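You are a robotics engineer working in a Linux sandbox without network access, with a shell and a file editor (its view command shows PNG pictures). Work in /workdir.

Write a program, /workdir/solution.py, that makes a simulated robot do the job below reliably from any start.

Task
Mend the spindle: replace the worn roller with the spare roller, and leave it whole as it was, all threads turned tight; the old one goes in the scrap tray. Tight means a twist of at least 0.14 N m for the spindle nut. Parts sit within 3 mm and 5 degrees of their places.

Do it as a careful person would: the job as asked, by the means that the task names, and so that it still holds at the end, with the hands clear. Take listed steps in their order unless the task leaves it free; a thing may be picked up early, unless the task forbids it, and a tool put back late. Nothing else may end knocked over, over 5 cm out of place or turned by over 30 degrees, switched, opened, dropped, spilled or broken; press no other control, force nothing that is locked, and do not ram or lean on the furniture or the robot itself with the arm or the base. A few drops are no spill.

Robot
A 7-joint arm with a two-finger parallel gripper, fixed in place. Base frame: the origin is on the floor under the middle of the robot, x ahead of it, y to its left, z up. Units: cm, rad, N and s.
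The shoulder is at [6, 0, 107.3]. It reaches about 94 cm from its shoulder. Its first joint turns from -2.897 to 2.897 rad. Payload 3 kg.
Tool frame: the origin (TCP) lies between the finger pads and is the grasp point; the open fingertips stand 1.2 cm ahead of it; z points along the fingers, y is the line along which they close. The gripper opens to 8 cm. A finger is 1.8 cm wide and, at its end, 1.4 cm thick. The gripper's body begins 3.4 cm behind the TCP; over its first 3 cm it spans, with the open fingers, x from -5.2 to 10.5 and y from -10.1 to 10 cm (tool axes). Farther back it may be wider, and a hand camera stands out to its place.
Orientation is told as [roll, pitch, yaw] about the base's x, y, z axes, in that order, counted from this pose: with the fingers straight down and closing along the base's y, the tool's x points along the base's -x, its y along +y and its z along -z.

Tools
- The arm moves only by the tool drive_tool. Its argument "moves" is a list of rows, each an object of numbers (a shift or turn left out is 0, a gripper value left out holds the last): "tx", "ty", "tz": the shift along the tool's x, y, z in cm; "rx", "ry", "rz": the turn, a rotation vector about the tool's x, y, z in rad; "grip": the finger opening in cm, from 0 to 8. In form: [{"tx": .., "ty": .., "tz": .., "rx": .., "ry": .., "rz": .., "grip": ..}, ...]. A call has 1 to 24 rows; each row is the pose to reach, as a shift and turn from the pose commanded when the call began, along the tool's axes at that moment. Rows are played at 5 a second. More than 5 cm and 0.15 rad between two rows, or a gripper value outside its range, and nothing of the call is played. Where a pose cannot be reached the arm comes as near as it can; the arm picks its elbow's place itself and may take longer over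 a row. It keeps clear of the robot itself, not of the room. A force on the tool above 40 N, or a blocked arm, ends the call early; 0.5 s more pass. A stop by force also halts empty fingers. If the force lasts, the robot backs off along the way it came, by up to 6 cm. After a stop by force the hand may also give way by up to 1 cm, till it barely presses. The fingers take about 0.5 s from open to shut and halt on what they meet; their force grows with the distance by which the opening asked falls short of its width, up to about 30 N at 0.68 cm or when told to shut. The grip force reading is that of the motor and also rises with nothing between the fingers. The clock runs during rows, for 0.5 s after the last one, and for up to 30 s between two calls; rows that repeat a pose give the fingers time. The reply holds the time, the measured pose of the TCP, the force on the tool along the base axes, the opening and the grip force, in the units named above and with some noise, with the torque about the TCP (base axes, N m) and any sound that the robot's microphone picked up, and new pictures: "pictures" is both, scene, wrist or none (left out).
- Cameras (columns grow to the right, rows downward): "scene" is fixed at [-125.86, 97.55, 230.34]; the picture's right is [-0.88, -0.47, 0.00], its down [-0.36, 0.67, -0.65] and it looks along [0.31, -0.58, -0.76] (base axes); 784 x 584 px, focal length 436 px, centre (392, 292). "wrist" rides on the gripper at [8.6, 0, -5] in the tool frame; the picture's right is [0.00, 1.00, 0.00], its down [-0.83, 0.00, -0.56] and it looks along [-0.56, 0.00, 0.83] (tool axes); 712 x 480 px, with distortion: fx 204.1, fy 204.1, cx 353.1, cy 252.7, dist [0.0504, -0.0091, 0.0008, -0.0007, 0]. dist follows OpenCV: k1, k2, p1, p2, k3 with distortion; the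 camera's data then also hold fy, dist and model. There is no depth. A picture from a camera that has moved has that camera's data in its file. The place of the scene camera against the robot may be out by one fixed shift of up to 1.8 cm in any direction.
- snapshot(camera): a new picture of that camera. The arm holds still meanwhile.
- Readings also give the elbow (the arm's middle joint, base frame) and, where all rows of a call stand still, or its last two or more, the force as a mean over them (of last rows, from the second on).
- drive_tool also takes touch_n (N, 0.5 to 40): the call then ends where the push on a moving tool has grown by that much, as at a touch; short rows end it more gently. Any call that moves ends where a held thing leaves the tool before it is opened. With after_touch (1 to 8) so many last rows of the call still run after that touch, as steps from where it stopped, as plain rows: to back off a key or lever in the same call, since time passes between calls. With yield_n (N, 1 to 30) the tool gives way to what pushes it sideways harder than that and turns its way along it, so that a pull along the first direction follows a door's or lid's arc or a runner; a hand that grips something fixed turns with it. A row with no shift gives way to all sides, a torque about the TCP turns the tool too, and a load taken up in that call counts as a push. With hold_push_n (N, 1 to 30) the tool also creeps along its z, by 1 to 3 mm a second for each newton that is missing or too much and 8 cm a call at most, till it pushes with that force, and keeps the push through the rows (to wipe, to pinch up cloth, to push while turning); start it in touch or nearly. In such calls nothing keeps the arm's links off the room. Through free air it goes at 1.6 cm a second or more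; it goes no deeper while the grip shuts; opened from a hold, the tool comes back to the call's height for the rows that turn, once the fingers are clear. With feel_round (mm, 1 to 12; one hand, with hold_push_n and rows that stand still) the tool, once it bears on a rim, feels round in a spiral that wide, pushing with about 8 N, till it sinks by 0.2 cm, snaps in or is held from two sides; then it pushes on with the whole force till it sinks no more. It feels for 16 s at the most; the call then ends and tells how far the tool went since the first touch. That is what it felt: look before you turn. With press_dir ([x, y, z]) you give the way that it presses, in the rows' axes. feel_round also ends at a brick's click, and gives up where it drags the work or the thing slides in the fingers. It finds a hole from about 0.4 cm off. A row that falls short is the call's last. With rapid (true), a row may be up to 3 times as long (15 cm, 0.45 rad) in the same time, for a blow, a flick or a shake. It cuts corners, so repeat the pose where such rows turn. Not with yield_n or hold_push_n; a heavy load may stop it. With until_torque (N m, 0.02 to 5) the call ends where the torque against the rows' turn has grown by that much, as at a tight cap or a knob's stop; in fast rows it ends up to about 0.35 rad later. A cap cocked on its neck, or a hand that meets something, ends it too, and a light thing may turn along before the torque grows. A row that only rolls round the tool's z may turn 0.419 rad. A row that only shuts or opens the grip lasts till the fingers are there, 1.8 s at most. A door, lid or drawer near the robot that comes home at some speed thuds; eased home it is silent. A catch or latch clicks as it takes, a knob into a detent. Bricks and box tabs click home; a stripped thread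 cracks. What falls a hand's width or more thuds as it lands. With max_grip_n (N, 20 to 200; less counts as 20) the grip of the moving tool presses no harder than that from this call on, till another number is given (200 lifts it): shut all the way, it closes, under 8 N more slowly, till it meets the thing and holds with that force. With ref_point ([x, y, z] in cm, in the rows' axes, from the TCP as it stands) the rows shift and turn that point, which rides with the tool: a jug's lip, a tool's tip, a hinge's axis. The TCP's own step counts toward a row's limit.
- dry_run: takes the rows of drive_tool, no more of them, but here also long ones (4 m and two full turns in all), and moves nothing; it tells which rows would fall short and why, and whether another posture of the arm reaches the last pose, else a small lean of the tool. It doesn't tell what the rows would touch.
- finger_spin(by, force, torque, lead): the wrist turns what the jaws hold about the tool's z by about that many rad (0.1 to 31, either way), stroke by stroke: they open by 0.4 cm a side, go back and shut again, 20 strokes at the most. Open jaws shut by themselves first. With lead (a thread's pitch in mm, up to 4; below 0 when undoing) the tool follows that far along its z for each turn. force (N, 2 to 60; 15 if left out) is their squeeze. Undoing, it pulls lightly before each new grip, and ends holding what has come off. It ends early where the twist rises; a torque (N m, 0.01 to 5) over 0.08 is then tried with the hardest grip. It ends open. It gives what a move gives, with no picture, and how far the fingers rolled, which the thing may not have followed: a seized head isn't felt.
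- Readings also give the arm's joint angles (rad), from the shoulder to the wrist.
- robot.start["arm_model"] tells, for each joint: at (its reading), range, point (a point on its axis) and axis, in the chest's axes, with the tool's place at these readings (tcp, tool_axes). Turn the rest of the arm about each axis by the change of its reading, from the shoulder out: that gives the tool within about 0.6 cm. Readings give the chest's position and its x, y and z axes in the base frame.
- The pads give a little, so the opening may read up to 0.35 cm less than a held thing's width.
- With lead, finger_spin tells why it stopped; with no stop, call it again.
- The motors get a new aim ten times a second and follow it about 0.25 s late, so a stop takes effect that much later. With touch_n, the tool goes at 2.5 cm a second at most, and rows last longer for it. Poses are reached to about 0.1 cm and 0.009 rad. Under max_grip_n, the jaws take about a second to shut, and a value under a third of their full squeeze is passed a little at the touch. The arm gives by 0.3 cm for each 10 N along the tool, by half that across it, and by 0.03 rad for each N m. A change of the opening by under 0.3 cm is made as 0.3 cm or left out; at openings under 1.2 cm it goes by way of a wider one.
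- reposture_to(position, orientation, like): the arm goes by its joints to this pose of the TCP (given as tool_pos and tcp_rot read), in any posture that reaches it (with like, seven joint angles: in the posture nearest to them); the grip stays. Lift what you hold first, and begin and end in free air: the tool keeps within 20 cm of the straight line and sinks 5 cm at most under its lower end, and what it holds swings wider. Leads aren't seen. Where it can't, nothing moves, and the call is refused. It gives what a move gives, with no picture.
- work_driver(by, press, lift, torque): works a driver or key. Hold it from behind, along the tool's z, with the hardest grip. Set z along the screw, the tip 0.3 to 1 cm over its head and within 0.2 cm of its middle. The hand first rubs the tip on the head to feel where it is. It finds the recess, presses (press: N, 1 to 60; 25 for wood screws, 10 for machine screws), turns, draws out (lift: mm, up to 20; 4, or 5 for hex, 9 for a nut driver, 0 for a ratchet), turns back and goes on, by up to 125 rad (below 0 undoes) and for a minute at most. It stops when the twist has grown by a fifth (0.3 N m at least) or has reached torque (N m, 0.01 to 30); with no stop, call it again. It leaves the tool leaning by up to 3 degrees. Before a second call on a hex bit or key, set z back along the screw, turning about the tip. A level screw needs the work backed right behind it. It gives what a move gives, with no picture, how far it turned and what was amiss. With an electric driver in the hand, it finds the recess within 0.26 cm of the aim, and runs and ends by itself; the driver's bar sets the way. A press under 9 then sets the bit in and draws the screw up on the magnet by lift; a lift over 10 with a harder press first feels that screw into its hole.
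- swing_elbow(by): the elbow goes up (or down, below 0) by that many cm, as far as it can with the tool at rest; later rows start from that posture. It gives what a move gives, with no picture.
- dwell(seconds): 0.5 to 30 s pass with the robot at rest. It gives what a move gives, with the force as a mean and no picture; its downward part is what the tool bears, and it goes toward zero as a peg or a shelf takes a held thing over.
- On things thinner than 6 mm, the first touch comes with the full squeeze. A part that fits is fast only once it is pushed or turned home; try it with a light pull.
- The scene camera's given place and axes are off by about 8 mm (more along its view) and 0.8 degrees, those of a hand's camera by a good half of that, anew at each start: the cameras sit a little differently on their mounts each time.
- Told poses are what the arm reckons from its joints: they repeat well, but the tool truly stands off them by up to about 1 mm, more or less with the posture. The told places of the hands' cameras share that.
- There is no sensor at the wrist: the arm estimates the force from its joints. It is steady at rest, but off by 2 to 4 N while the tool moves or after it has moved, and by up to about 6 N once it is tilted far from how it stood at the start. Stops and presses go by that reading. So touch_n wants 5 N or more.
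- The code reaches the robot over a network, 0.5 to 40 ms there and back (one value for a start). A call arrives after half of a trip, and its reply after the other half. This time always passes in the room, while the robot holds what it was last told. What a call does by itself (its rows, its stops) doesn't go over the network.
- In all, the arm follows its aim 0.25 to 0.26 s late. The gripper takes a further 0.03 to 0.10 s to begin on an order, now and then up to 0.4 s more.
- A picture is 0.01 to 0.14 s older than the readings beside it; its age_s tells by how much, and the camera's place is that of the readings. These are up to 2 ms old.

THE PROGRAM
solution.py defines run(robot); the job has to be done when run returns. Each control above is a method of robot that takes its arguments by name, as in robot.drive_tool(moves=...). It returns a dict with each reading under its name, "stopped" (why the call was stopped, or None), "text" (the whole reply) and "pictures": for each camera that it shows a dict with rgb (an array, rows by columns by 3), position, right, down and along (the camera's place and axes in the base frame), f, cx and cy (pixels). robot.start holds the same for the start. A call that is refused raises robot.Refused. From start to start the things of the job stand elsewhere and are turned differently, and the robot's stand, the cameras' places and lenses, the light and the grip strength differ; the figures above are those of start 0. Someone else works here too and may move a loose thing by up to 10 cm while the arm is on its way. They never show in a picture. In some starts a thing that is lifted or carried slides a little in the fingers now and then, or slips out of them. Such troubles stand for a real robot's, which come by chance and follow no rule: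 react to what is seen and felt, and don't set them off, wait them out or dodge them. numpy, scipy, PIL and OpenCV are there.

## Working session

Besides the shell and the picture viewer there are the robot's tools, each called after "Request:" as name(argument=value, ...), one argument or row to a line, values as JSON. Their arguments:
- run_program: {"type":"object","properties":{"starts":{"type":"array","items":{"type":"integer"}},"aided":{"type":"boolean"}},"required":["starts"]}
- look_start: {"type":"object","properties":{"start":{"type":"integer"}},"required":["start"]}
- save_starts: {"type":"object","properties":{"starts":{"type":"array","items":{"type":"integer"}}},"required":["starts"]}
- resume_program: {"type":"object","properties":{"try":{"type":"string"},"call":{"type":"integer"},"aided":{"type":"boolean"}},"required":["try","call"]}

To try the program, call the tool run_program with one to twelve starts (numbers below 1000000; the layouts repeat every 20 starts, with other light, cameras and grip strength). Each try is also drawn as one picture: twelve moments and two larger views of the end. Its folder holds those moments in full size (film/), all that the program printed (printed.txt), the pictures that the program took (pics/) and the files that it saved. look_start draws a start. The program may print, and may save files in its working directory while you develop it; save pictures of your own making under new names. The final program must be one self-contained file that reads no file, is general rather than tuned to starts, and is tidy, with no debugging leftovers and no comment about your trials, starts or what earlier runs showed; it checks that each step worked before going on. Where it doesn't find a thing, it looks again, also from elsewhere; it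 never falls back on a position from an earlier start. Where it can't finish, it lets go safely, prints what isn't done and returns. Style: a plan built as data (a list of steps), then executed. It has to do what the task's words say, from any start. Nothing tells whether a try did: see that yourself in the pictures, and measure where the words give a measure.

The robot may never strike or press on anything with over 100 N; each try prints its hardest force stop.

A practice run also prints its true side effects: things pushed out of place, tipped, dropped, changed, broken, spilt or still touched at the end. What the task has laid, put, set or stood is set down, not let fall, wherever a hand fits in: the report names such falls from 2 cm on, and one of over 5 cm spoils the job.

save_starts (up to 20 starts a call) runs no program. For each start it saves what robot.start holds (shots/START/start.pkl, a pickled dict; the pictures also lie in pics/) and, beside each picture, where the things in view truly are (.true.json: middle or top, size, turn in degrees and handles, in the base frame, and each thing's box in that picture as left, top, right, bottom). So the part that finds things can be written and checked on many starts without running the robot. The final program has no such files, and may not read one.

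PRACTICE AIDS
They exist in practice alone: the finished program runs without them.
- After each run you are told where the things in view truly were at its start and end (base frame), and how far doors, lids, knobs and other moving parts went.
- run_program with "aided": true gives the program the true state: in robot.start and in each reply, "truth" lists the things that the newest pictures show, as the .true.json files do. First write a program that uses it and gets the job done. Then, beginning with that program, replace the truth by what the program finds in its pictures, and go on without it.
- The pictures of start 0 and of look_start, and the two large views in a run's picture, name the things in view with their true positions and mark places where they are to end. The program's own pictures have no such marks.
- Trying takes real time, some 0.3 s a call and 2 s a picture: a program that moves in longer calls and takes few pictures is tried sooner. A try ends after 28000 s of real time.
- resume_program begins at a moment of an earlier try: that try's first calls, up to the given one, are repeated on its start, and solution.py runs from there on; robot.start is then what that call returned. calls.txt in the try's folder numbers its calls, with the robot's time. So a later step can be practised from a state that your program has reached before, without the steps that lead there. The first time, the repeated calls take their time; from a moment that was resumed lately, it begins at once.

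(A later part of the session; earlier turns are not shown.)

```bash
cd /workdir; grep -n -v peck runs/038_start2113/notes.txt | head -70 | cut -c1-200; echo ......; grep -n -v peck runs/038_start2118/notes.txt | head -70 | cut -c1-200
```

```text
1:c11 p4 t19 calibrated [60.11 50.05 94.17] 5 5 [0.15 0.38 0.28 -0.00 0.00 0.01]
2:c28 p12 t43 calibrated [60.16 50.01 93.93] 13 13 [0.09 0.29 0.48 0.00 0.00 0.01]
3:c28 p12 t43 tray 0.854 [60.08 65.06 15.45]
4:c28 p12 t43 spare 0.520 [50.29 36.08 74.06] tray [60.08 65.06 74.06]
5:c31 p12 t58 felt 93.900 [60.16 50.01 93.93]
6:c34 p13 t60 tray 1.000 [60.18 65.06 15.35]
7:c39 p13 t66 closed 2.720 2.640 40.000 [0.20 0.90 2.10] [0.62 0.73 0.18 1.34 -0.15 1.08 -2.02]
8:c40 p13 t68 pull True 0.000 [-2.10 -0.90 0.10]
9:c47 p13 t142 spin -20 13.963 -1.172 [0.08 0.01 0.36] None
10:c50 p13 t146 closed 2.720 2.710 40.500 [0.60 1.20 0.70] [0.44 0.77 0.43 1.32 -0.33 1.12 -1.94]
11:c51 p13 t149 pull True 0.010 [-0.40 0.80 0.80]
12:c56 p13 t226 spin -20 17.279 -0.828 [0.06 -0.00 0.65] None
13:c58 p13 t231 closed 2.720 2.680 40.400 [-2.20 1.50 1.70] [0.41 0.78 0.48 1.32 -0.37 1.13 -1.91]
14:c59 p13 t233 pull True 0.000 [-4.20 -0.10 1.60]
15:c64 p13 t269 EVENT finger_spin it has come off its thread and is still held [60.23 50.00 95.27] []
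16:c64 p13 t269 spin -14 7.854 -0.672 [0.07 -0.01 1.34] it has come off its thread and is still held
17:c65 p13 t270 closed 2.720 2.660 39.200 [-0.70 -1.70 -0.20] [0.26 0.85 0.73 1.30 -0.58 1.20 -3.39]
18:c66 p13 t272 pull False 0.610 [0.50 1.00 2.60]
19:c67 p13 t273 choose nut 3.788 [48.16 48.51 75.49] -1.360 0.000 []
20:c69 p14 t277 tray 0.854 [60.08 64.96 15.45]
21:c69 p14 t277 choose nut 3.788 [48.16 48.51 75.49] -1.360 0.000 []
22:c71 p14 t290 set down nut [0.07 0.01 -0.00] [-0.70 0.20 1.00]
23:c74 p15 t292 close nut 0.682 [-0.01 0.01 0.00] [0.00 0.00 1.00]
24:c79 p16 t297 tray 1.000 [60.18 65.06 15.35]
25:c85 p16 t304 closed 1.800 1.690 40.000 [-0.80 0.60 2.20] [0.72 0.74 0.04 1.34 -0.03 1.06 -2.08]
26:c86 p16 t306 choose bush 3.836 [63.15 39.52 75.45] -1.509 0.000 []
27:c89 p17 t310 tray 0.622 [60.18 65.46 15.95]
28:c89 p17 t310 choose bush 3.836 [63.15 39.52 75.45] -1.509 0.000 []
29:c91 p17 t322 set down bush [0.04 -0.02 0.02] [-1.70 -1.10 1.40]
30:c94 p18 t324 close bush 0.616 [0.03 -0.09 0.00] [0.00 0.00 1.00]
31:c97 p19 t328 tray 1.000 [60.18 65.06 15.45]
32:c103 p19 t336 closed 2.500 2.420 40.300 [-0.70 0.00 1.60] [0.69 0.76 0.07 1.35 -0.06 1.04 -2.06]
33:c104 p19 t338 choose collar 4.779 [46.65 57.52 75.47] -1.260 0.000 []
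34:c106 p20 t341 tray 0.727 [59.88 65.16 15.65]
35:c106 p20 t341 choose collar 4.779 [46.65 57.52 75.47] -1.260 0.000 []
36:c108 p20 t354 set down collar [0.01 0.11 -0.01] [-1.20 -0.20 2.60]
37:c111 p21 t356 close collar 0.614 [0.04 0.01 0.00] [0.00 0.00 1.00]
38:c114 p22 t360 tray 1.000 [60.18 65.06 15.45]
39:c117 p22 t365 closed 3.200 3.040 40.100 [-0.80 0.80 0.70] [0.69 0.77 0.07 1.35 -0.06 1.02 -2.06]
40:c118 p22 t369 choose upper roller 6.004 [64.63 30.52 77.59] -0.784 0.000 []
41:c119 p22 t371 EVENT drive_tool stopped in row 5: the held thing left the tool; the commanded pose is now the measured one [62.39 40.48 98.91] ['heard: thud, thud']
42:c119 p22 t371 SLIP upper roller [62.39 40.48 98.91]
43:c126 p25 t376 search upper roller 0.223 [52.30 2.02 75.66] [1.00 0.00 0.00]
44:c128 p26 t391 search upper roller 0.223 [52.30 2.02 75.66] [1.00 0.00 0.00]
45:c130 p27 t405 search upper roller 0.078 [62.68 53.44 76.16] [-0.97 0.26 0.00]
46:c132 p28 t420 search upper roller 0.078 [62.68 53.44 76.16] [-0.97 0.26 0.00]
47:c132 p28 t420 choose upper roller 2.958 [54.06 2.02 75.80] -0.042 0.450 [(np.float64(0.87), 3.2, False)]
48:c134 p29 t436 choose upper roller 2.958 [54.06 2.02 75.80] -0.042 0.450 [(np.float64(0.87), 3.2, False)]
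49:c137 p30 t444 close upper roller 0.215 [1.33 0.90 -0.00] [0.22 -0.97 0.07]
50:c137 p30 t444 choose upper roller 2.293 [54.02 1.20 75.91] -1.374 0.450 [(np.float64(0.87), 3.2, False)]
51:c147 p30 t464 closed 3.200 0.000 31.100 [-2.60 -0.10 1.80] [-0.14 0.51 0.09 2.28 0.72 0.61 -2.51]
52:c148 p30 t466 TROUBLE upper roller the fingers missed the upper roller
53:c157 p33 t476 search upper roller 0.178 [33.19 1.03 75.66] [-0.26 0.97 0.00]
54:c159 p34 t494 search upper roller -0.038 [52.06 4.49 75.66] [1.00 0.00 0.00]
55:c163 p35 t510 search upper roller -0.053 [65.92 6.87 75.66] [-0.97 0.26 0.00]
56:c165 p36 t523 search upper roller 0.049 [37.41 35.78 75.66] [-0.26 0.97 0.00]
57:c167 p37 t537 search upper roller 0.049 [37.41 35.78 75.66] [-0.26 0.97 0.00]
58:c169 p38 t552 search upper roller 0.073 [32.19 16.02 75.66] [0.50 0.87 0.00]
59:c171 p39 t568 search upper roller 0.073 [32.19 16.02 75.66] [0.50 0.87 0.00]
60:c173 p40 t582 search upper roller 0.018 [26.38 19.85 75.66] [0.00 1.00 0.00]
61:c175 p41 t595 search upper roller -0.007 [22.55 21.66 75.66] [1.00 0.00 0.00]
62:c175 p41 t595 TROUBLE upper roller the upper roller was not found
63:c183 p44 t614 search upper roller 0.235 [33.46 1.22 75.66] [-0.26 0.97 0.00]
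64:c185 p45 t630 search upper roller -0.044 [52.05 4.78 75.66] [1.00 0.00 0.00]
65:c189 p46 t645 search upper roller -0.048 [66.12 6.69 75.66] [-0.97 0.26 0.00]
66:c189 p46 t645 choose upper roller 4.139 [33.05 2.76 75.77] -4.552 0.785 [(np.float64(-0.45), 3.2, False)]
67:c192 p47 t664 tray 0.333 [60.08 65.46 15.75]
68:c192 p47 t664 choose upper roller 4.139 [33.05 2.76 75.77] -4.552 0.785 [(np.float64(-0.45), 3.2, False)]
69:c195 p48 t673 close upper roller 0.241 [-0.85 3.74 0.00] [-0.02 -1.00 -0.00]
70:c195 p48 t673 choose upper roller 4.137 [32.59 3.37 75.77] -1.713 0.785 [(np.float64(-0.45), 3.2, False)]
......
1:c11 p4 t18 calibrated [24.94 65.18 94.19] 5 5 [0.04 0.20 0.07 0.00 -0.00 0.00]
2:c28 p12 t42 calibrated [25.00 65.18 93.84] 13 13 [-0.01 0.13 0.38 0.01 -0.00 0.00]
3:c28 p12 t42 tray 0.906 [29.25 53.41 14.10]
4:c28 p12 t42 spare 0.627 [34.67 66.46 73.97] tray [29.25 53.41 73.97]
5:c31 p12 t57 felt 93.860 [25.00 65.18 93.84]
6:c34 p13 t59 tray 1.000 [29.25 53.31 13.70]
7:c38 p13 t64 closed 2.720 2.660 34.100 [0.50 0.20 0.50] [1.13 0.54 0.18 1.67 -0.11 0.94 -2.03]
8:c39 p13 t66 pull True 0.010 [0.00 -1.90 0.60]
9:c43 p13 t136 spin -20 14.155 -1.168 [-0.00 0.04 0.33] None
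10:c45 p13 t141 closed 2.720 2.660 33.700 [0.90 2.20 -0.20] [0.78 0.62 0.60 1.65 -0.40 1.00 -1.86]
11:c46 p13 t143 pull True 0.000 [0.90 -2.00 -0.30]
12:c53 p13 t222 spin -20 17.279 -0.825 [0.02 -0.04 0.64] None
13:c58 p13 t230 closed 2.720 2.660 34.400 [0.30 1.10 0.20] [0.71 0.65 0.70 1.64 -0.47 1.03 -1.81]
14:c59 p13 t232 pull True 0.000 [0.00 -1.70 0.40]
15:c63 p13 t281 EVENT finger_spin it has come off its thread and is still held [24.98 65.12 95.15] []
16:c63 p13 t281 spin -14 11.170 -0.602 [-0.02 -0.06 1.31] it has come off its thread and is still held
17:c64 p13 t282 closed 2.720 2.660 30.400 [0.20 -0.80 -0.30] [0.51 0.79 0.99 1.62 -0.72 1.13 -3.44]
18:c65 p13 t284 pull False 0.760 [0.20 -0.50 -0.80]
19:c66 p13 t285 choose nut 3.427 [14.51 69.68 75.43] -1.212 0.000 []
20:c68 p14 t288 choose nut 3.427 [14.51 69.68 75.43] -1.212 0.000 []
21:c70 p14 t301 set down nut [0.04 -0.04 0.03] [0.40 0.00 0.10]
22:c73 p15 t303 close nut 0.669 [0.02 0.02 0.00] [0.00 0.00 1.00]
23:c78 p16 t309 tray 1.000 [29.25 53.41 13.80]
24:c84 p16 t316 closed 1.800 1.750 34.400 [-0.20 0.40 -0.80] [1.27 0.55 0.02 1.67 -0.01 0.92 -2.08]
25:c85 p16 t318 choose bush 3.902 [16.02 57.68 75.42] -1.362 0.000 []
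26:c87 p17 t320 tray 0.604 [29.15 53.41 13.90]
27:c87 p17 t320 choose bush 3.902 [16.02 57.68 75.42] -1.362 0.000 []
28:c89 p17 t333 set down bush [0.02 -0.06 0.01] [0.30 -1.10 0.70]
29:c92 p18 t336 close bush 0.704 [0.02 0.01 0.00] [0.00 0.00 1.00]
30:c95 p19 t339 tray 1.000 [29.25 53.41 13.90]
31:c98 p19 t344 closed 2.500 2.480 34.300 [0.70 -0.70 0.50] [1.28 0.56 0.01 1.68 -0.00 0.90 -2.10]
32:c99 p19 t347 choose collar 4.589 [10.04 62.19 75.40] -1.269 0.000 []
33:c101 p20 t350 choose collar 4.589 [10.04 62.19 75.40] -1.269 0.000 []
34:c103 p20 t363 set down collar [-0.02 0.08 0.01] [0.40 0.60 1.60]
35:c106 p21 t366 close collar 0.520 [0.06 0.04 0.00] [0.00 0.00 1.00]
36:c109 p22 t369 tray 1.000 [29.25 53.41 13.80]
37:c112 p22 t375 closed 3.200 3.040 34.400 [-0.40 0.20 0.50] [1.25 0.58 0.04 1.68 -0.03 0.88 -2.07]
38:c113 p22 t379 choose upper roller 5.930 [16.02 77.19 77.46] -1.205 0.000 []
39:c115 p23 t382 choose upper roller 5.930 [16.02 77.19 77.46] -1.205 0.000 []
40:c117 p23 t395 set down upper roller [-0.01 0.01 0.46] [0.70 -0.70 2.00]
41:c120 p24 t398 close upper roller 0.736 [0.07 0.05 0.00] [0.00 0.00 1.00]
42:c123 p25 t402 tray 0.812 [29.25 53.31 13.90]
43:c129 p25 t411 closed 2.000 1.850 33.900 [-0.80 -1.10 0.10] [1.70 0.62 -0.35 1.85 -0.99 0.64 -1.12]
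44:c130 p25 t416 choose spacer 5.235 [17.33 50.14 75.71] -1.111 0.785 []
45:c132 p26 t419 tray 1.000 [29.15 53.31 13.70]
46:c132 p26 t419 choose spacer 5.248 [15.83 50.14 75.71] -1.140 0.785 []
47:c134 p27 t421 tray 1.000 [29.05 53.31 13.70]
48:c134 p27 t421 choose spacer 5.248 [15.83 50.14 75.71] -1.140 0.785 []
49:c136 p27 t433 set down spacer [-0.05 0.06 -0.00] [-0.90 -1.10 0.20]
50:c139 p28 t436 close spacer 0.766 [0.04 0.01 0.00] [0.00 0.00 1.00]
51:c142 p29 t440 tray 0.750 [29.25 53.51 13.60]
52:c147 p29 t449 closed 3.200 3.040 34.300 [-0.80 -0.80 0.80] [1.71 0.66 -0.36 1.84 -1.02 0.61 -1.09]
53:c149 p29 t456 choose worn roller 5.168 [29.32 53.53 77.85] -0.849 0.628 []
54:c152 p30 t459 tray 0.500 [29.05 53.41 13.50]
55:c152 p30 t459 choose worn roller 5.168 [29.32 53.53 77.85] -0.849 0.628 []
56:c155 p31 t463 tray 0.479 [29.25 53.41 13.80]
57:c155 p31 t463 choose worn roller 5.168 [29.32 53.53 77.85] -0.849 0.628 []
58:c158 p32 t468 tray 0.557 [29.15 53.41 13.20]
59:c160 p32 t476 set down worn roller [-0.04 0.04 -0.01] [-0.70 -1.00 1.10]
60:c163 p33 t479 close worn roller 0.705 [-0.25 -0.09 0.00] [0.00 0.00 1.00]
61:c163 p33 t479 choose spare roller 4.604 [34.88 66.43 77.21] -4.447 0.785 [(0.7853981633974483, 3.2, np.True_)]
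62:c168 p34 t487 tray 0.854 [29.25 53.31 13.70]
63:c168 p34 t487 choose spare roller 4.146 [34.88 66.43 77.21] -4.447 0.785 [(0.7853981633974483, 3.2, np.True_)]
64:c171 p35 t496 close spare roller -0.029 [0.87 0.80 0.00] [0.00 0.00 1.00]
65:c183 p38 t513 search spare roller 0.742 [32.27 72.48 73.97] [0.00 0.00 1.00]
66:c183 p38 t513 choose spare roller 5.927 [32.45 72.38 77.21] -4.847 0.785 [(0.7853981633974483, 3.2, np.True_)]
67:c188 p39 t536 tray 0.479 [29.15 53.41 13.80]
68:c188 p39 t536 choose spare roller 5.927 [32.45 72.38 77.21] -4.847 0.785 [(0.7853981633974483, 3.2, np.True_)]
69:c191 p40 t544 close spare roller 0.788 [-0.12 0.04 0.00] [0.00 0.00 1.00]
70:c191 p40 t544 choose spare roller 0.881 [32.33 72.42 77.21] -4.849 0.785 [(0.7853981633974483, 3.2, np.True_)]
```

```bash
cd /workdir; sed -n 296,322p dev/f_job.py; grep -v peck runs/038_start2118/notes.txt | sed -n 70,130p | cut -c1-200; ls runs/038_start2118 runs/038_start2113; cat dev/util.py
```

```text
                    yield self.look()
                    break

    def search(self, name):
        """Looks for a part: on the spindle, and standing or lying on the bench."""
        scene, last = self.scene, self.scene.parts[name]
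        if apart(last.foot, scene.top) < 3 and last.foot[2] > scene.base[2] + 4 and self.found_on_spindle(name):
            return
        views, best = [], (0.0, None)
        for view in self.vantages(last.foot):
            views.append(view)
            if len(views) >= 3:
                found = scene.spot_part(name, views[-3:], last.foot, 42, [UP, *LYING], self.shunned)
                best = max(best, found, key=lambda item: item[0])
                note('search', name, found[0], found[1] and found[1].foot, found[1] and found[1].axis)
                if best[0] > max(0.36 - 0.025 * len(views), 0.18):
                    scene.parts[name] = replace(best[1], unsure=True)
                    scene.spot_neighbours(name, views[-3:])
                    return
        raise Trouble(f"the {name} was not found")

    def found_on_spindle(self, name):
        """Looks for a part on its seat, on the shaft's shoulder and on its end. If in doubt, feels for it."""
        scene, shape = self.scene, SHAPES[name]
        self.travel(scene.top + compass(self.heading), attitude(self.heading), grip=6.0)
        view = self.look()
        perches = [(SEATS[name], 0.15), (SHAFT_SHOULDER, 0.15), (NUT_CAUGHT, 0.8)]
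c191 p40 t544 choose spare roller 0.881 [32.33 72.42 77.21] -4.849 0.785 [(0.7853981633974483, 3.2, np.True_)]
c198 p40 t552 closed 3.200 3.040 34.000 [1.60 -1.40 -1.20] [1.13 1.23 -0.12 0.96 0.99 1.20 1.07]
c208 p40 t581 seated spare roller 0.020 [-0.50 -1.20 1.30]
c212 p41 t586 on spindle spare roller [0.44 -0.07 -0.02]
c212 p41 t586 choose spacer -2 [15.78 50.21 75.68] -1.141 0.785 [(0.7853981633974483, 2.0, np.True_)]
c216 p42 t590 tray 1.000 [29.15 53.31 13.80]
c216 p42 t590 choose spacer -2 [15.78 50.21 75.68] -1.141 0.785 [(0.7853981633974483, 2.0, np.True_)]
c219 p43 t600 close spacer 0.750 [-0.02 0.03 0.00] [0.00 0.00 1.00]
c219 p43 t600 choose spacer -2 [15.76 50.24 75.68] -1.142 0.785 [(0.7853981633974483, 2.0, np.True_)]
c226 p43 t607 closed 2.000 1.820 33.300 [0.80 -0.90 -0.10] [1.53 0.57 0.00 2.24 -1.51 0.75 -0.47]
c235 p43 t626 seated spacer -0.020 [-0.50 -1.30 0.80]
c239 p44 t630 on spindle spacer [0.52 0.14 0.20]
c239 p44 t630 choose upper roller -1.880 [16.06 77.25 77.52] -1.204 0.000 [(0.0, 3.2, np.True_)]
c243 p45 t635 choose upper roller -1.880 [16.06 77.25 77.52] -1.204 0.000 [(0.0, 3.2, np.True_)]
c246 p46 t642 close upper roller 0.744 [0.01 0.00 0.00] [0.00 0.00 1.00]
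c246 p46 t642 choose upper roller -1.880 [16.07 77.25 77.52] -1.204 0.000 [(0.0, 3.2, np.True_)]
c253 p46 t650 closed 3.200 3.040 33.500 [0.90 -1.40 0.50] [1.42 1.16 0.03 0.98 -0.02 0.99 -1.93]
c262 p46 t668 seated upper roller -0.041 [1.20 -0.30 1.80]
c266 p47 t672 on spindle upper roller [0.50 -0.07 -0.04]
c266 p47 t672 choose collar -2 [10.05 62.30 75.39] -1.269 0.000 [(0.0, 2.5, np.True_)]
c268 p48 t674 choose collar -2 [10.05 62.30 75.39] -1.269 0.000 [(0.0, 2.5, np.True_)]
c271 p49 t683 close collar 0.526 [0.03 0.03 0.00] [0.00 0.00 1.00]
c271 p49 t683 choose collar -1.993 [10.08 62.33 75.39] -1.268 0.000 [(0.0, 2.5, np.True_)]
c278 p49 t690 closed 2.500 2.480 34.400 [0.30 -0.40 0.10] [1.45 0.73 0.05 1.89 -0.07 0.52 -1.83]
c287 p49 t707 seated collar -0.010 [1.00 -1.40 2.10]
c291 p50 t710 on spindle collar [0.40 0.18 0.18]
c291 p50 t710 choose bush -0.353 [16.05 57.63 75.42] -1.361 0.000 [(0.0, 1.8, np.True_)]
c293 p51 t712 tray 0.625 [29.25 53.41 14.00]
c293 p51 t712 choose bush -0.353 [16.05 57.63 75.42] -1.361 0.000 [(0.0, 1.8, np.True_)]
c296 p52 t722 close bush 0.691 [0.00 0.04 0.00] [0.00 0.00 1.00]
c296 p52 t722 choose bush -0.411 [16.05 57.67 75.42] -1.361 0.000 [(0.0, 1.8, np.True_)]
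c303 p52 t728 closed 1.800 1.710 34.100 [0.20 -1.10 -0.50] [1.35 0.66 0.04 2.04 -0.06 0.46 -1.74]
c311 p52 t744 seated bush -0.030 [0.40 -1.20 1.40]
c315 p53 t747 on spindle bush [0.48 -0.01 0.01]
c315 p53 t747 choose nut -1.937 [14.57 69.66 75.42] -1.211 0.000 [(0.0, 2.72, np.True_)]
c317 p54 t749 choose nut -1.937 [14.57 69.66 75.42] -1.211 0.000 [(0.0, 2.72, np.True_)]
c320 p55 t758 close nut 0.681 [0.00 0.00 0.00] [0.00 0.00 1.00]
c320 p55 t758 choose nut -1.937 [14.57 69.66 75.42] -1.211 0.000 [(0.0, 2.72, np.True_)]
c325 p55 t763 closed 2.720 2.660 34.200 [1.30 0.40 2.10] [1.37 0.92 0.09 1.51 -0.11 0.71 -1.87]
c327 p55 t768 EVENT drive_tool stopped in row 5: the held thing left the tool; the commanded pose is now the measured one [21.73 66.62 96.67] ['heard: thud']
c327 p55 t768 SLIP nut [21.73 66.62 96.67]
c335 p58 t776 search nut 0.183 [33.83 56.19 75.73] [0.26 0.97 0.00]
c337 p59 t791 search nut 0.178 [25.37 49.41 75.73] [-0.97 0.26 0.00]
c339 p60 t807 search nut 0.178 [25.37 49.41 75.73] [-0.97 0.26 0.00]
c341 p61 t824 search nut 0.070 [33.62 48.06 75.73] [-0.97 0.26 0.00]
c343 p62 t840 search nut 0.108 [33.28 56.29 75.73] [1.00 0.00 0.00]
c345 p63 t856 search nut 0.108 [33.28 56.29 75.73] [1.00 0.00 0.00]
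c345 p63 t856 TROUBLE nut there is no room for the hand at the nut
c351 p66 t876 search nut 0.114 [31.51 48.26 75.73] [1.00 0.00 0.00]
c353 p67 t894 search nut 0.114 [31.51 48.26 75.73] [1.00 0.00 0.00]
c355 p68 t911 search nut 0.096 [33.45 48.23 75.73] [-0.97 0.26 0.00]
c357 p69 t926 search nut 0.093 [33.57 48.23 75.73] [-0.97 0.26 0.00]
c359 p70 t942 search nut 0.093 [33.57 48.23 75.73] [-0.97 0.26 0.00]
c361 p71 t958 search nut 0.112 [31.67 48.14 75.73] [0.97 0.26 0.00]
c363 p72 t974 search nut 0.112 [31.67 48.14 75.73] [0.97 0.26 0.00]
c365 p73 t992 search nut 0.068 [31.71 47.19 75.73] [0.50 0.87 0.00]
c367 p74 t1013 search nut 0.107 [31.75 47.34 75.73] [0.00 1.00 0.00]
c371 p75 t1035 search nut 0.145 [33.05 48.56 75.73] [-0.97 0.26 0.00]
c371 p75 t1035 TROUBLE nut the nut was not found
c377 p78 t1057 search nut 0.126 [31.44 48.61 75.73] [1.00 0.00 0.00]
c379 p79 t1074 search nut 0.126 [31.44 48.61 75.73] [1.00 0.00 0.00]
runs/038_start2113:
calls.txt
film
film.png
log.pkl
notes.txt
pics
printed.txt
solution.py

runs/038_start2118:
calls.txt
film
film.png
log.pkl
notes.txt
pics
printed.txt
solution.py
import pickle,glob,sys,json,time
np.set_printoptions(suppress=True,precision=3,linewidth=200)
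def mkview(e,mount=np.zeros(6)):
    p=dict(e['pic']); p['rgb']=cv2.imdecode(p['rgb'],-1); a,b=told_pose(p); return View(p,mount,e.get('tool') or ((e['pos']-a)@b,b.T@e['rot']),e['opening'],e.get('held') and (e['parts'][e['held']][1]+e['parts'][e['held']][2]*SHAPES[e['held']].height/2,1.35*SHAPES[e['held']].radius))
def load(d): return pickle.load(open(d+'/log.pkl','rb'))
def crop(v,P,half=40,size=160,pts=None,text=None):
    c=v.project(np.array(P)); s=size/(2*half)
    M=np.array([[s,0,size/2-s*c[0]],[0,s,size/2-s*c[1]]])
    im=cv2.warpAffine(v.rgb[:,:,::-1].astype(np.uint8),M,(size,size),flags=cv2.INTER_CUBIC)
    if pts is not None:
        for q in (v.project(pts).reshape(-1,2)-c)*s+size/2:
            x,y=np.round(q).astype(int)
            if 0<=x<size and 0<=y<size: im[y,x]=(0,255,0)
    if text: cv2.putText(im,text,(2,11),0,0.38,(0,255,255),1)
    return im
def sheet(ims,cols,path='/tmp/m.png'):
    ims=list(ims)
    while len(ims)%cols: ims.append(np.zeros_like(ims[0]))
    cv2.imwrite(path,np.vstack([np.hstack(ims[i:i+cols]) for i in range(0,len(ims),cols)]))
def note(*a): pass
NAMES={'nut':'spindle nut','bush':'bronze bush','collar':'steel collar','upper roller':'rubber roller','spacer':'nylon spacer','worn roller':'worn roller','spare roller':'spare roller'}
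def true_of(e,name,near):
    c=[t for t in e['truth'] or [] if t['name']==NAMES[name] and 'centre' in t]
    return min(c,key=lambda t:np.linalg.norm(np.array(t['centre'])-near)) if c else None
def overlay(v,shape,foot,axis,half=50,size=260,text=None):
    P=outline(v,shape,foot[None],axis)[0][0]; h=v.hidden(P); c=foot+axis*shape.height*0.6
    im=crop(v,c,half,size,None,text); s=size/(2*half)
    for q,hh in zip((v.project(P)-v.project(c))*s+size/2,h):
        cv2.circle(im,tuple(np.round(q).astype(int).tolist()),1,(0,0,255) if hh else (0,255,0),-1)
    return im
def mkscene(e):
    s=Scene.__new__(Scene); s.top=e['top']; s.base=s.top+BENCH*UP; s.tray,s.tray_yaw=e['tray']; s.leaflet=e['leaflet']
    s.parts={k:Place(*v) for k,v in e['parts'].items()}; return s

def fullscene(log,e):
    vs=[mkview(x,e['mount']) for x in log if x['parts'] is None]
    s=Scene(vs,e['top'],np.arctan2(e['top'][1],e['top'][0]-6)); s.tray,s.tray_yaw=e['tray']
    s.parts={k:Place(*v) for k,v in e['parts'].items()}; return s
```

View /workdir/runs/038_start2118/film.png

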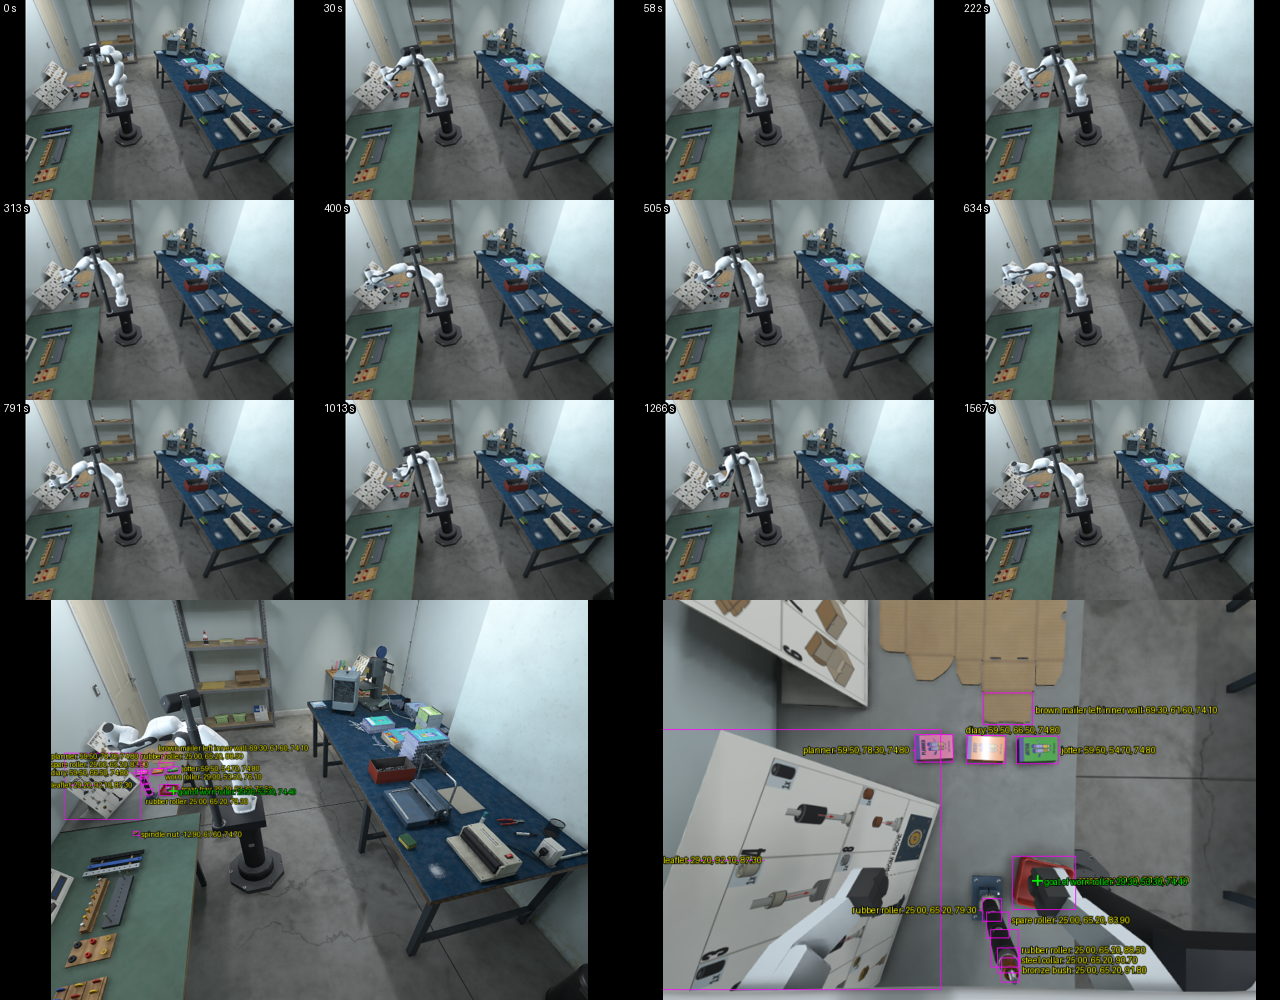

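View /workdir/runs/038_start2113/film.png

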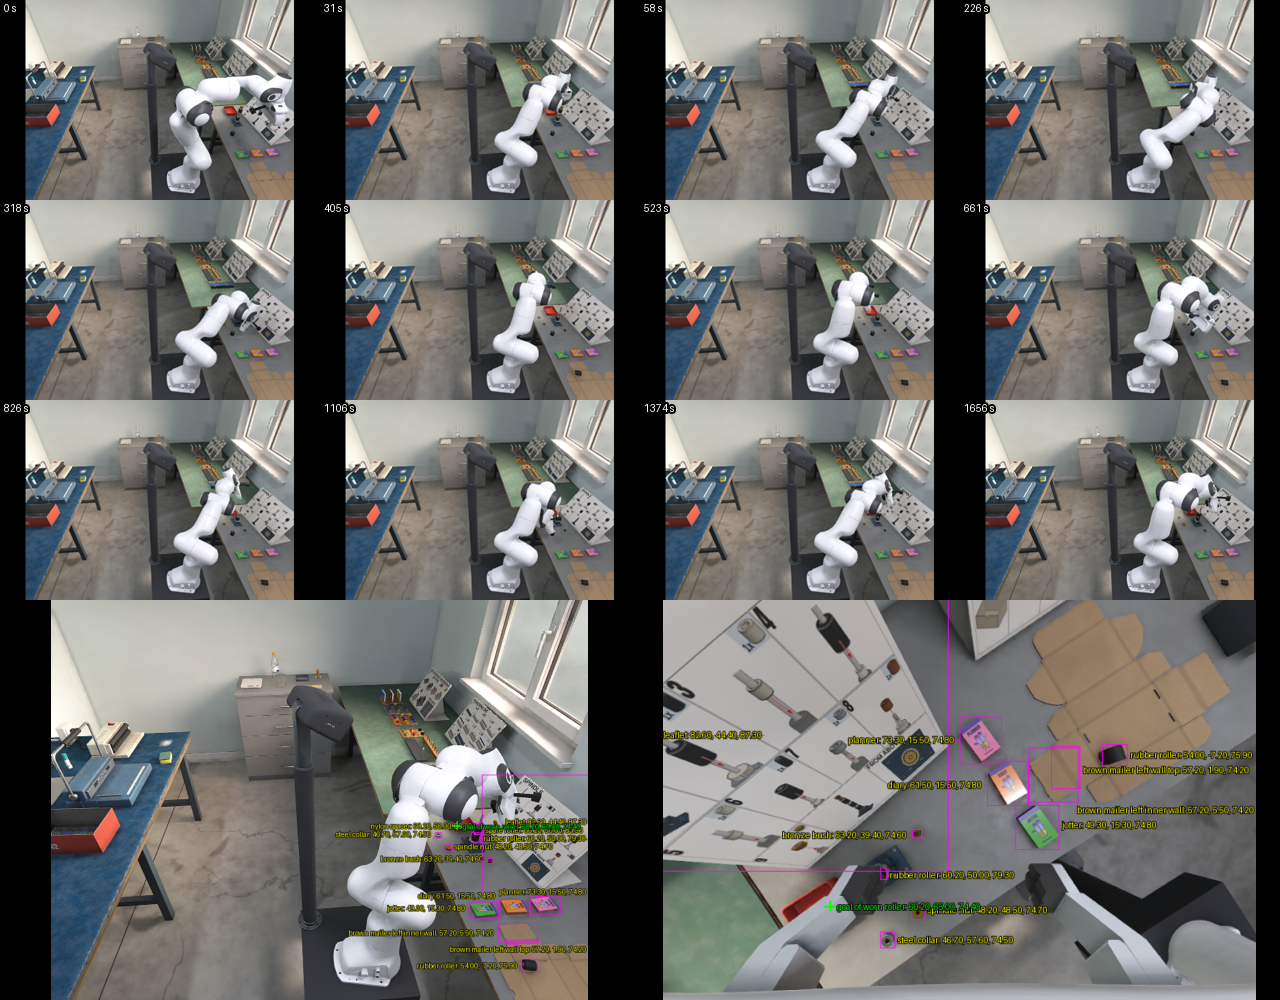

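```bash
cd /workdir; cat dev/a_core.py dev/b_view.py
```

```text
"""Mend the spindle: swap the worn roller for the spare one and screw the nut tight again.

Lengths are in cm and angles in rad. A part's place is the middle of its lower face (its foot).
The hand's attitude is a heading (the compass direction of its camera side) and a tilt (camera
side up). Parts near the shaft's end are gripped from above. Deeper ones are gripped with the
hand tilted, so that the shaft passes between the palm and the camera.
"""
from collections import namedtuple
from contextlib import suppress
from dataclasses import dataclass, replace
from functools import lru_cache

import cv2
import numpy as np
from scipy import ndimage
from scipy.optimize import least_squares
from scipy.spatial.transform import Rotation

UP = np.array([0.0, 0.0, 1.0])
FINGERTIP = np.array([0.0, 0.0, 1.2])
FINGERS_DOWN = np.diag([-1.0, 1.0, -1.0])
FLAT = np.eye(3)[:2]
SLANT = np.pi / 4
# Level directions in which the axis of a fallen part is tried.
LYING = np.array([(np.cos(angle), np.sin(angle), 0.0) for angle in np.arange(12) * np.pi / 12])


@dataclass(frozen=True)
class Shape:
    """A round part with a bore."""
    radius: float
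    height: float
    bore: float
    colour: str
    neck: float = 0.0  # height of a slimmer boss at the foot

    def resting_height(self, axis):
        """How high over the floor the middle is when the part touches it."""
        return self.radius * np.hypot(axis[..., 0], axis[..., 1]) + self.height / 2 * np.abs(axis[..., 2])


SHAPES = {
    "nut": Shape(1.36, 1.45, 0.44, "brass", 0.45),
    "bush": Shape(0.9, 1.2, 0.53, "bronze"),
    "collar": Shape(1.25, 1.0, 0.53, "pale"),
    "upper roller": Shape(1.6, 3.4, 0.53, "black"),
    "spacer": Shape(1.0, 1.2, 0.53, "pale"),
    "worn roller": Shape(1.6, 3.4, 0.53, "pale"),
    "spare roller": Shape(1.6, 3.4, 0.53, "black"),
}
# The hand's tilt for each part, and how high over its foot the pads end.
GRIPS = {"nut": (0.0, 0.25), "bush": (0.0, 0.25), "collar": (0.0, 0.22), "upper roller": (0.0, 2.35),
         "spacer": (SLANT, 0.22), "worn roller": (SLANT, 1.75), "spare roller": (SLANT, 1.75)}
# Heights on the spindle, counted from the top face of the tight nut.
SEATS = {"nut": -1.45, "bush": -2.68, "collar": -3.68, "upper roller": -7.07, "spacer": -8.27,
         "worn roller": -11.67, "spare roller": -11.67}
SHAFT_END, SHAFT_SHOULDER, BENCH = -0.35, -1.48, -19.87
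PITCH = 1.25  # mm
NECK_RADIUS = 0.8
NUT_CAUGHT = -0.72  # the nut's foot after its first turn on the thread
# What stays put: radius and height of gear, lower roller, lower spacer and shaft.
STAND = [(2.4, 3.7), (1.6, 7.0), (1.0, 8.2), (0.55, 19.6)]
# Half length, half width and height.
PLATE, CLAMP, TRAY = np.array([[5.0, 3.4, 0.5], [2.6, 2.3, 2.5], [5.7, 5.2, 3.0]])
TRAY_FLOOR = 0.4
LEAFLET_LEAN, LEAFLET_HEIGHT = 1.0, 27.0
# Balls along the forearm: how far back from the wrist, how far to the side, and the radius.
FOREARM = [(38, 0, 7), (32, 0, 6.5), (27, 0, 6.5), (23, 1, 6.5), (19, 5, 5), (15, 7, 4.8), (11, 8, 4.8),
           (7, 8, 4.8), (0, 8, 6), (0, 4, 6), (0, 0, 6)]


class Trouble(Exception):
    """A step did not work out."""


class NoRoom(Trouble):
    """The hand does not fit in where it is needed."""


class Slipped(Trouble):
    """The held part left the fingers."""


def turn(vector):
    return Rotation.from_rotvec(vector).as_matrix()


def turn_vector(matrix):
    return Rotation.from_matrix(matrix).as_rotvec()


def attitude(heading, tilt=0.0):
    """The tool's axes, as columns, for a heading and a tilt."""
    return turn(UP * (heading + np.pi)) @ FINGERS_DOWN @ turn([0.0, tilt, 0.0])


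def heading_of(rot):
    return np.arctan2(rot[0, 1], -rot[1, 1])


def compass(angle):
    return np.array([np.cos(angle), np.sin(angle), 0.0])


def level(point, z):
    """The point at height z over or under another."""
    return np.array([point[0], point[1], z])


def apart(a, b):
    """The distance seen from above."""
    return np.linalg.norm((np.asarray(a) - np.asarray(b))[..., :2], axis=-1)


def past_box(points, middle, yaw, size):
    """How far the points are outside a box, seen from above; negative inside."""
    return np.max(np.abs((points - middle) @ turn(UP * yaw))[..., :2] - size[:2], axis=-1)


def pad_point(tilt):
    """The lowest point of the pads, in the tool frame; a gripped part's axis runs through it."""
    return FINGERTIP - [0.9 * np.sign(round(tilt, 1)), 0.0, 0.0]


def grid(*axes):
    """All combinations of these coordinates, one to a row."""
    return np.stack(np.meshgrid(*axes, indexing="ij"), -1).reshape(-1, len(axes))


def span(reach, step):
    """Evenly spaced values from -reach to reach."""
    count = int(round(reach / step))
    return np.arange(-count, count + 1) * step


# ------------------------------------------------------------------------------------ the arm

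class Chain:
    """The arm's kinematics, from the model that the robot gives."""

    def __init__(self, start):
        model, chest = start["arm_model"], np.array(start["chest position"])
        self.rest = np.array(model["at"])
        self.low, self.high = np.array(model["range"]).T
        self.points = np.array(model["point"]) + chest
        axes = np.array(model["axis"])
        self.axes = axes / np.linalg.norm(axes, axis=1, keepdims=True)
        self.tcp = np.array(model["tcp"]) + chest
        self.rot = np.array(model["tool_axes"]).T
        self.shoulder = self.points[1]

    def forward(self, joints):
        """The tool's place and axes, and a point and the direction of each joint's axis."""
        rot, shift, points, axes = np.eye(3), np.zeros(3), [], []
        for step, point, axis in zip(turn(self.axes * (joints - self.rest)[:, None]),
                                     self.points, self.axes):
            points.append(rot @ point + shift)
            axes.append(rot @ axis)
            rot = rot @ step
            shift = points[-1] - rot @ point
        return rot @ self.tcp + shift, rot @ self.rot, np.array(points), np.array(axes)

    def bulk(self, joints):
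        """Centres and radii of balls that fill the forearm and the wrist."""
        _, _, points, axes = self.forward(joints)
        centres = [points[5] - back * axes[4] + aside * axes[5] for back, aside, _ in FOREARM]
        centres += [points[6] - back * axes[6] for back in (3, 7, 11, 14)] + [(points[5] + points[6]) / 2]
        return np.array(centres), np.array([radius for _, _, radius in FOREARM] + [5.2] * 5)

    def bearing(self, pos):
        return np.arctan2(pos[1] - self.shoulder[1], pos[0] - self.shoulder[0])

    def wound(self, pos, rot):
        """The heading less the bearing, counted the way in which the last joint winds up."""
        return (heading_of(rot) - self.bearing(pos) + 5.5) % (2 * np.pi) - 5.5

    def solve(self, pos, rot, margin=0.15):
        """Joint angles with the elbow up, or None if they come near an end of their range."""
        joints = np.array([self.bearing(pos), 0.2, 0.0, 2.0, 0.0, 1.0, -np.pi - self.wound(pos, rot)])
        for _ in range(40):
            tcp, now, points, axes = self.forward(joints)
            error = np.r_[(pos - tcp) / 30, turn_vector(rot @ now.T)]
            if np.abs(error).max() < 2e-3:
                room = np.minimum(joints - self.low, self.high - joints).min()
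                return joints if room > margin and joints[3] > 0.7 else None
            jacobian = np.vstack([np.cross(axes, tcp - points).T / 30, axes.T])
            jacobian[:, 2] = 0
            step = jacobian.T @ np.linalg.solve(jacobian @ jacobian.T + 1e-3 * np.eye(6), error)
            joints = joints + step * min(1.0, 0.4 / np.abs(step).max())
        return None

    def reaches(self, pos, rot):
        return self.solve(pos, rot, margin=0.05) is not None

    def path(self, start, goal, step):
        """Poses along a straight line, `step` cm apart, turning the way that the last joint allows."""
        (origin, first), (pos, rot) = start, goal
        swing = self.wound(pos, rot) + self.bearing(pos) - self.wound(origin, first) - self.bearing(origin)
        rest = turn_vector((turn(UP * swing) @ first).T @ rot)
        count = int(max(np.linalg.norm(pos - origin) / step, (abs(swing) + np.linalg.norm(rest)) / 0.12)) + 1
        return [(origin + (pos - origin) * t, turn(UP * swing * t) @ first @ turn(rest * t))
                for t in np.arange(1, count + 1) / count]

    def passes(self, poses):
        """Whether the straight lines from each of these poses to the next stay within reach."""
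        return all(self.reaches(*pose) for start, goal in zip(poses, poses[1:])
                   for pose in self.path(start, goal, 3.0)[::-2])


class Arm:
    """Moves the tool to poses in the base frame."""

    def __init__(self, robot):
        self.robot = robot
        self.chain = Chain(robot.start)
        self.read(robot.start)
        self.aim_pos, self.aim_rot = self.pos, self.rot
        self.held_width = 0.0

    def read(self, reply):
        self.reply = reply
        self.pos = np.array(reply["tool_pos"], float)
        self.rot = Rotation.from_euler("xyz", reply["tcp_rot"]).as_matrix() @ FINGERS_DOWN
        self.opening = reply["opening"]
        self.joints = np.array(reply["joint angles"])

    def call(self, control, **arguments):
        """Runs one of the robot's own routines and takes up the pose in which it ends."""
        self.read(getattr(self.robot, control)(**arguments))
        self.aim_pos, self.aim_rot = self.pos, self.rot
        return self.reply["text"]

    def move(self, pos, rot=None, step=3.0, grip=None, touch=None):
        """Goes straight to a pose. Tells whether a touch ended the move."""
        path = self.chain.path((self.aim_pos, self.aim_rot), (pos, self.aim_rot if rot is None else rot), step)
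        return any(self.play(path[i:i + 24], grip, touch) for i in range(0, len(path), 24))

    def play(self, path, grip=None, touch=None):
        """Drives through a list of poses in one call. Tells whether a touch ended it."""
        origin, first = self.aim_pos, self.aim_rot
        rows = [dict(zip(("tx", "ty", "tz", "rx", "ry", "rz"),
                         np.r_[first.T @ (pos - origin), turn_vector(first.T @ rot)].tolist()))
                for pos, rot in path]
        if grip is not None:
            rows[0]["grip"] = float(grip)
        options = {"touch_n": touch} if touch else {}
        text = self.call("drive_tool", moves=rows, **options)
        stopped = self.reply["stopped"]
        if "left the tool" in (stopped or "") or self.opening < self.held_width - 0.6:
            raise Slipped("the part slipped out of the fingers")
        if "out of reach" in text:
            raise Trouble("a pose is out of reach")
        if stopped and not touch:
            raise Trouble("the arm met something")
        if not stopped:
            pos, rot = path[-1]
            self.aim_pos = (pos + self.pos) / 2
            self.aim_rot = rot @ turn(turn_vector(rot.T @ self.rot) / 2)
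        return bool(stopped)

    def settle(self, pos, rot=None, step=1.5, within=0.04):
        """Goes to a pose and trims away what the readings show to be missing."""
        rot = self.aim_rot if rot is None else rot
        self.move(pos, rot, step)
        for _ in range(3):
            askew = turn_vector(self.rot.T @ rot)
            if apart(pos, self.pos) < within and abs(pos[2] - self.pos[2]) < 0.08 \
                    and np.linalg.norm(askew) < 0.006:
                break
            self.move(self.aim_pos + pos - self.pos, self.aim_rot @ turn(askew))

    def set_height(self, z, step=3.0, touch=None):
        return self.move(level(self.aim_pos, z), step=step, touch=touch)

    def fingers(self, opening):
        self.held_width = 0.0
        self.play([(self.aim_pos, self.aim_rot)] * 3, grip=opening)

    def take_posture(self, joints):
        """Goes by the joints to a posture in free air. Tells whether the robot found a way."""
        pos, rot = self.chain.forward(joints)[:2]
        try:
            self.call("reposture_to", position=pos.tolist(), like=joints.tolist(),
                      orientation=Rotation.from_matrix(rot @ FINGERS_DOWN).as_euler("xyz").tolist())
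        except self.robot.Refused:
            return False
        return True

    def reposture(self, pos, rot):
        """Goes to a pose in free air, with the elbow up."""
        joints = self.chain.solve(pos, rot, margin=0.05)
        if joints is None:
            raise Trouble("a pose is out of reach")
        if not self.take_posture(joints):
            self.move(pos, rot)


# -------------------------------------------------------------------------------- the pictures

def told_pose(picture):
    axes = np.column_stack([picture["right"], picture["down"], picture["along"]])
    return np.array(picture["position"], float), Rotation.from_matrix(axes).as_matrix()


class View:
    """A picture of the hand camera.

    `mount` holds the shift and turn that correct the camera's told pose, `tool` the tool's pose in
    the told camera frame, and `load` the centre (tool frame) and radius of a ball round a held part.
    """

    def __init__(self, picture, mount, tool, opening, load=None):
        self.told_pos, self.told_rot = told_pose(picture)
        self.tool_pos, self.tool_rot = self.told_pos + self.told_rot @ tool[0], self.told_rot @ tool[1]
        self.opening, self.load = opening, load
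        self.focal = np.array([picture["f"], picture.get("fy", picture["f"])])
        self.centre = np.array([picture["cx"], picture["cy"]]) - 0.5
        self.lens = np.array(picture.get("dist", np.zeros(5)), float)
        self.rgb = np.asarray(picture["rgb"])[..., :3].astype(np.float32)
        self.log = np.log(self.rgb + 0.2 * np.median(self.rgb) + 4).astype(np.float32)
        self.grey = np.median(self.log, axis=(0, 1))
        smooth = cv2.GaussianBlur(self.log, (0, 0), 0.7)
        self.slope = [cv2.Scharr(smooth, -1, 1 - i, i) / 32 for i in (0, 1)]
        self.set_mount(mount)

    def set_mount(self, mount):
        self.mount = mount
        self.pos = self.told_pos + self.told_rot @ mount[:3]
        self.rot = self.told_rot @ turn(mount[3:])

    def project(self, points):
        """The pixels at which points of the base frame show."""
        local = (points - self.pos) @ self.rot
        x, y = np.moveaxis(local[..., :2] / np.maximum(local[..., 2:], 1e-3), -1, 0)
        k1, k2, p1, p2, k3 = self.lens
        r2 = np.minimum(x * x + y * y, 4.5)
        gain = 1 + r2 * (k1 + r2 * (k2 + r2 * k3))
        return np.stack([x * gain + 2 * p1 * x * y + p2 * (r2 + 2 * x * x),
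                         y * gain + 2 * p2 * x * y + p1 * (r2 + 2 * y * y)], -1) * self.focal + self.centre

    def inside(self, pixels, border=3):
        size = np.array(self.rgb.shape[1::-1])
        return np.all((pixels > border) & (pixels < size - 1 - border), axis=-1)

    def hidden(self, points):
        """Whether the hand or its load stands between the camera and these points."""
        eye = (self.pos - self.tool_pos) @ self.tool_rot
        sight = (points - self.tool_pos) @ self.tool_rot - eye
        share = (1.05 - eye[0]) / np.minimum(sight[..., 0], -1e-3)
        y, z = np.abs(eye[1] + share * sight[..., 1]), eye[2] + share * sight[..., 2]
        inner = self.opening / 2 - 0.1 - (self.opening / 2) * 0.2 * (share < 0.8)
        finger = (y > inner) & (y < self.opening / 2 + 1.7 + np.maximum(-z, 0) * 1.2) & (z < 1.45)
        hidden = (share < 1) & (finger | (z < -2.8))
        if self.load is not None:
            aside = np.linalg.norm(np.cross(sight, self.load[0] - eye), axis=-1)
            hidden |= aside < self.load[1] * np.linalg.norm(sight, axis=-1)
        return hidden

    @staticmethod
    def sample(image, pixels):
        flat = np.clip(pixels, -9, 9999).reshape(-1, 2).astype(np.float32)
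        padded = np.vstack([flat, np.zeros((-len(flat) % 1024, 2), np.float32)]).reshape(-1, 1024, 2)
        values = cv2.remap(image, padded, None, cv2.INTER_CUBIC, borderMode=cv2.BORDER_REPLICATE)
        return values.reshape(-1, *image.shape[2:])[:len(flat)].reshape(*pixels.shape[:-1], *image.shape[2:])

    def colour(self, points):
        """The logarithms of red, green and blue where these points show."""
        return self.sample(self.log, self.project(points))
```

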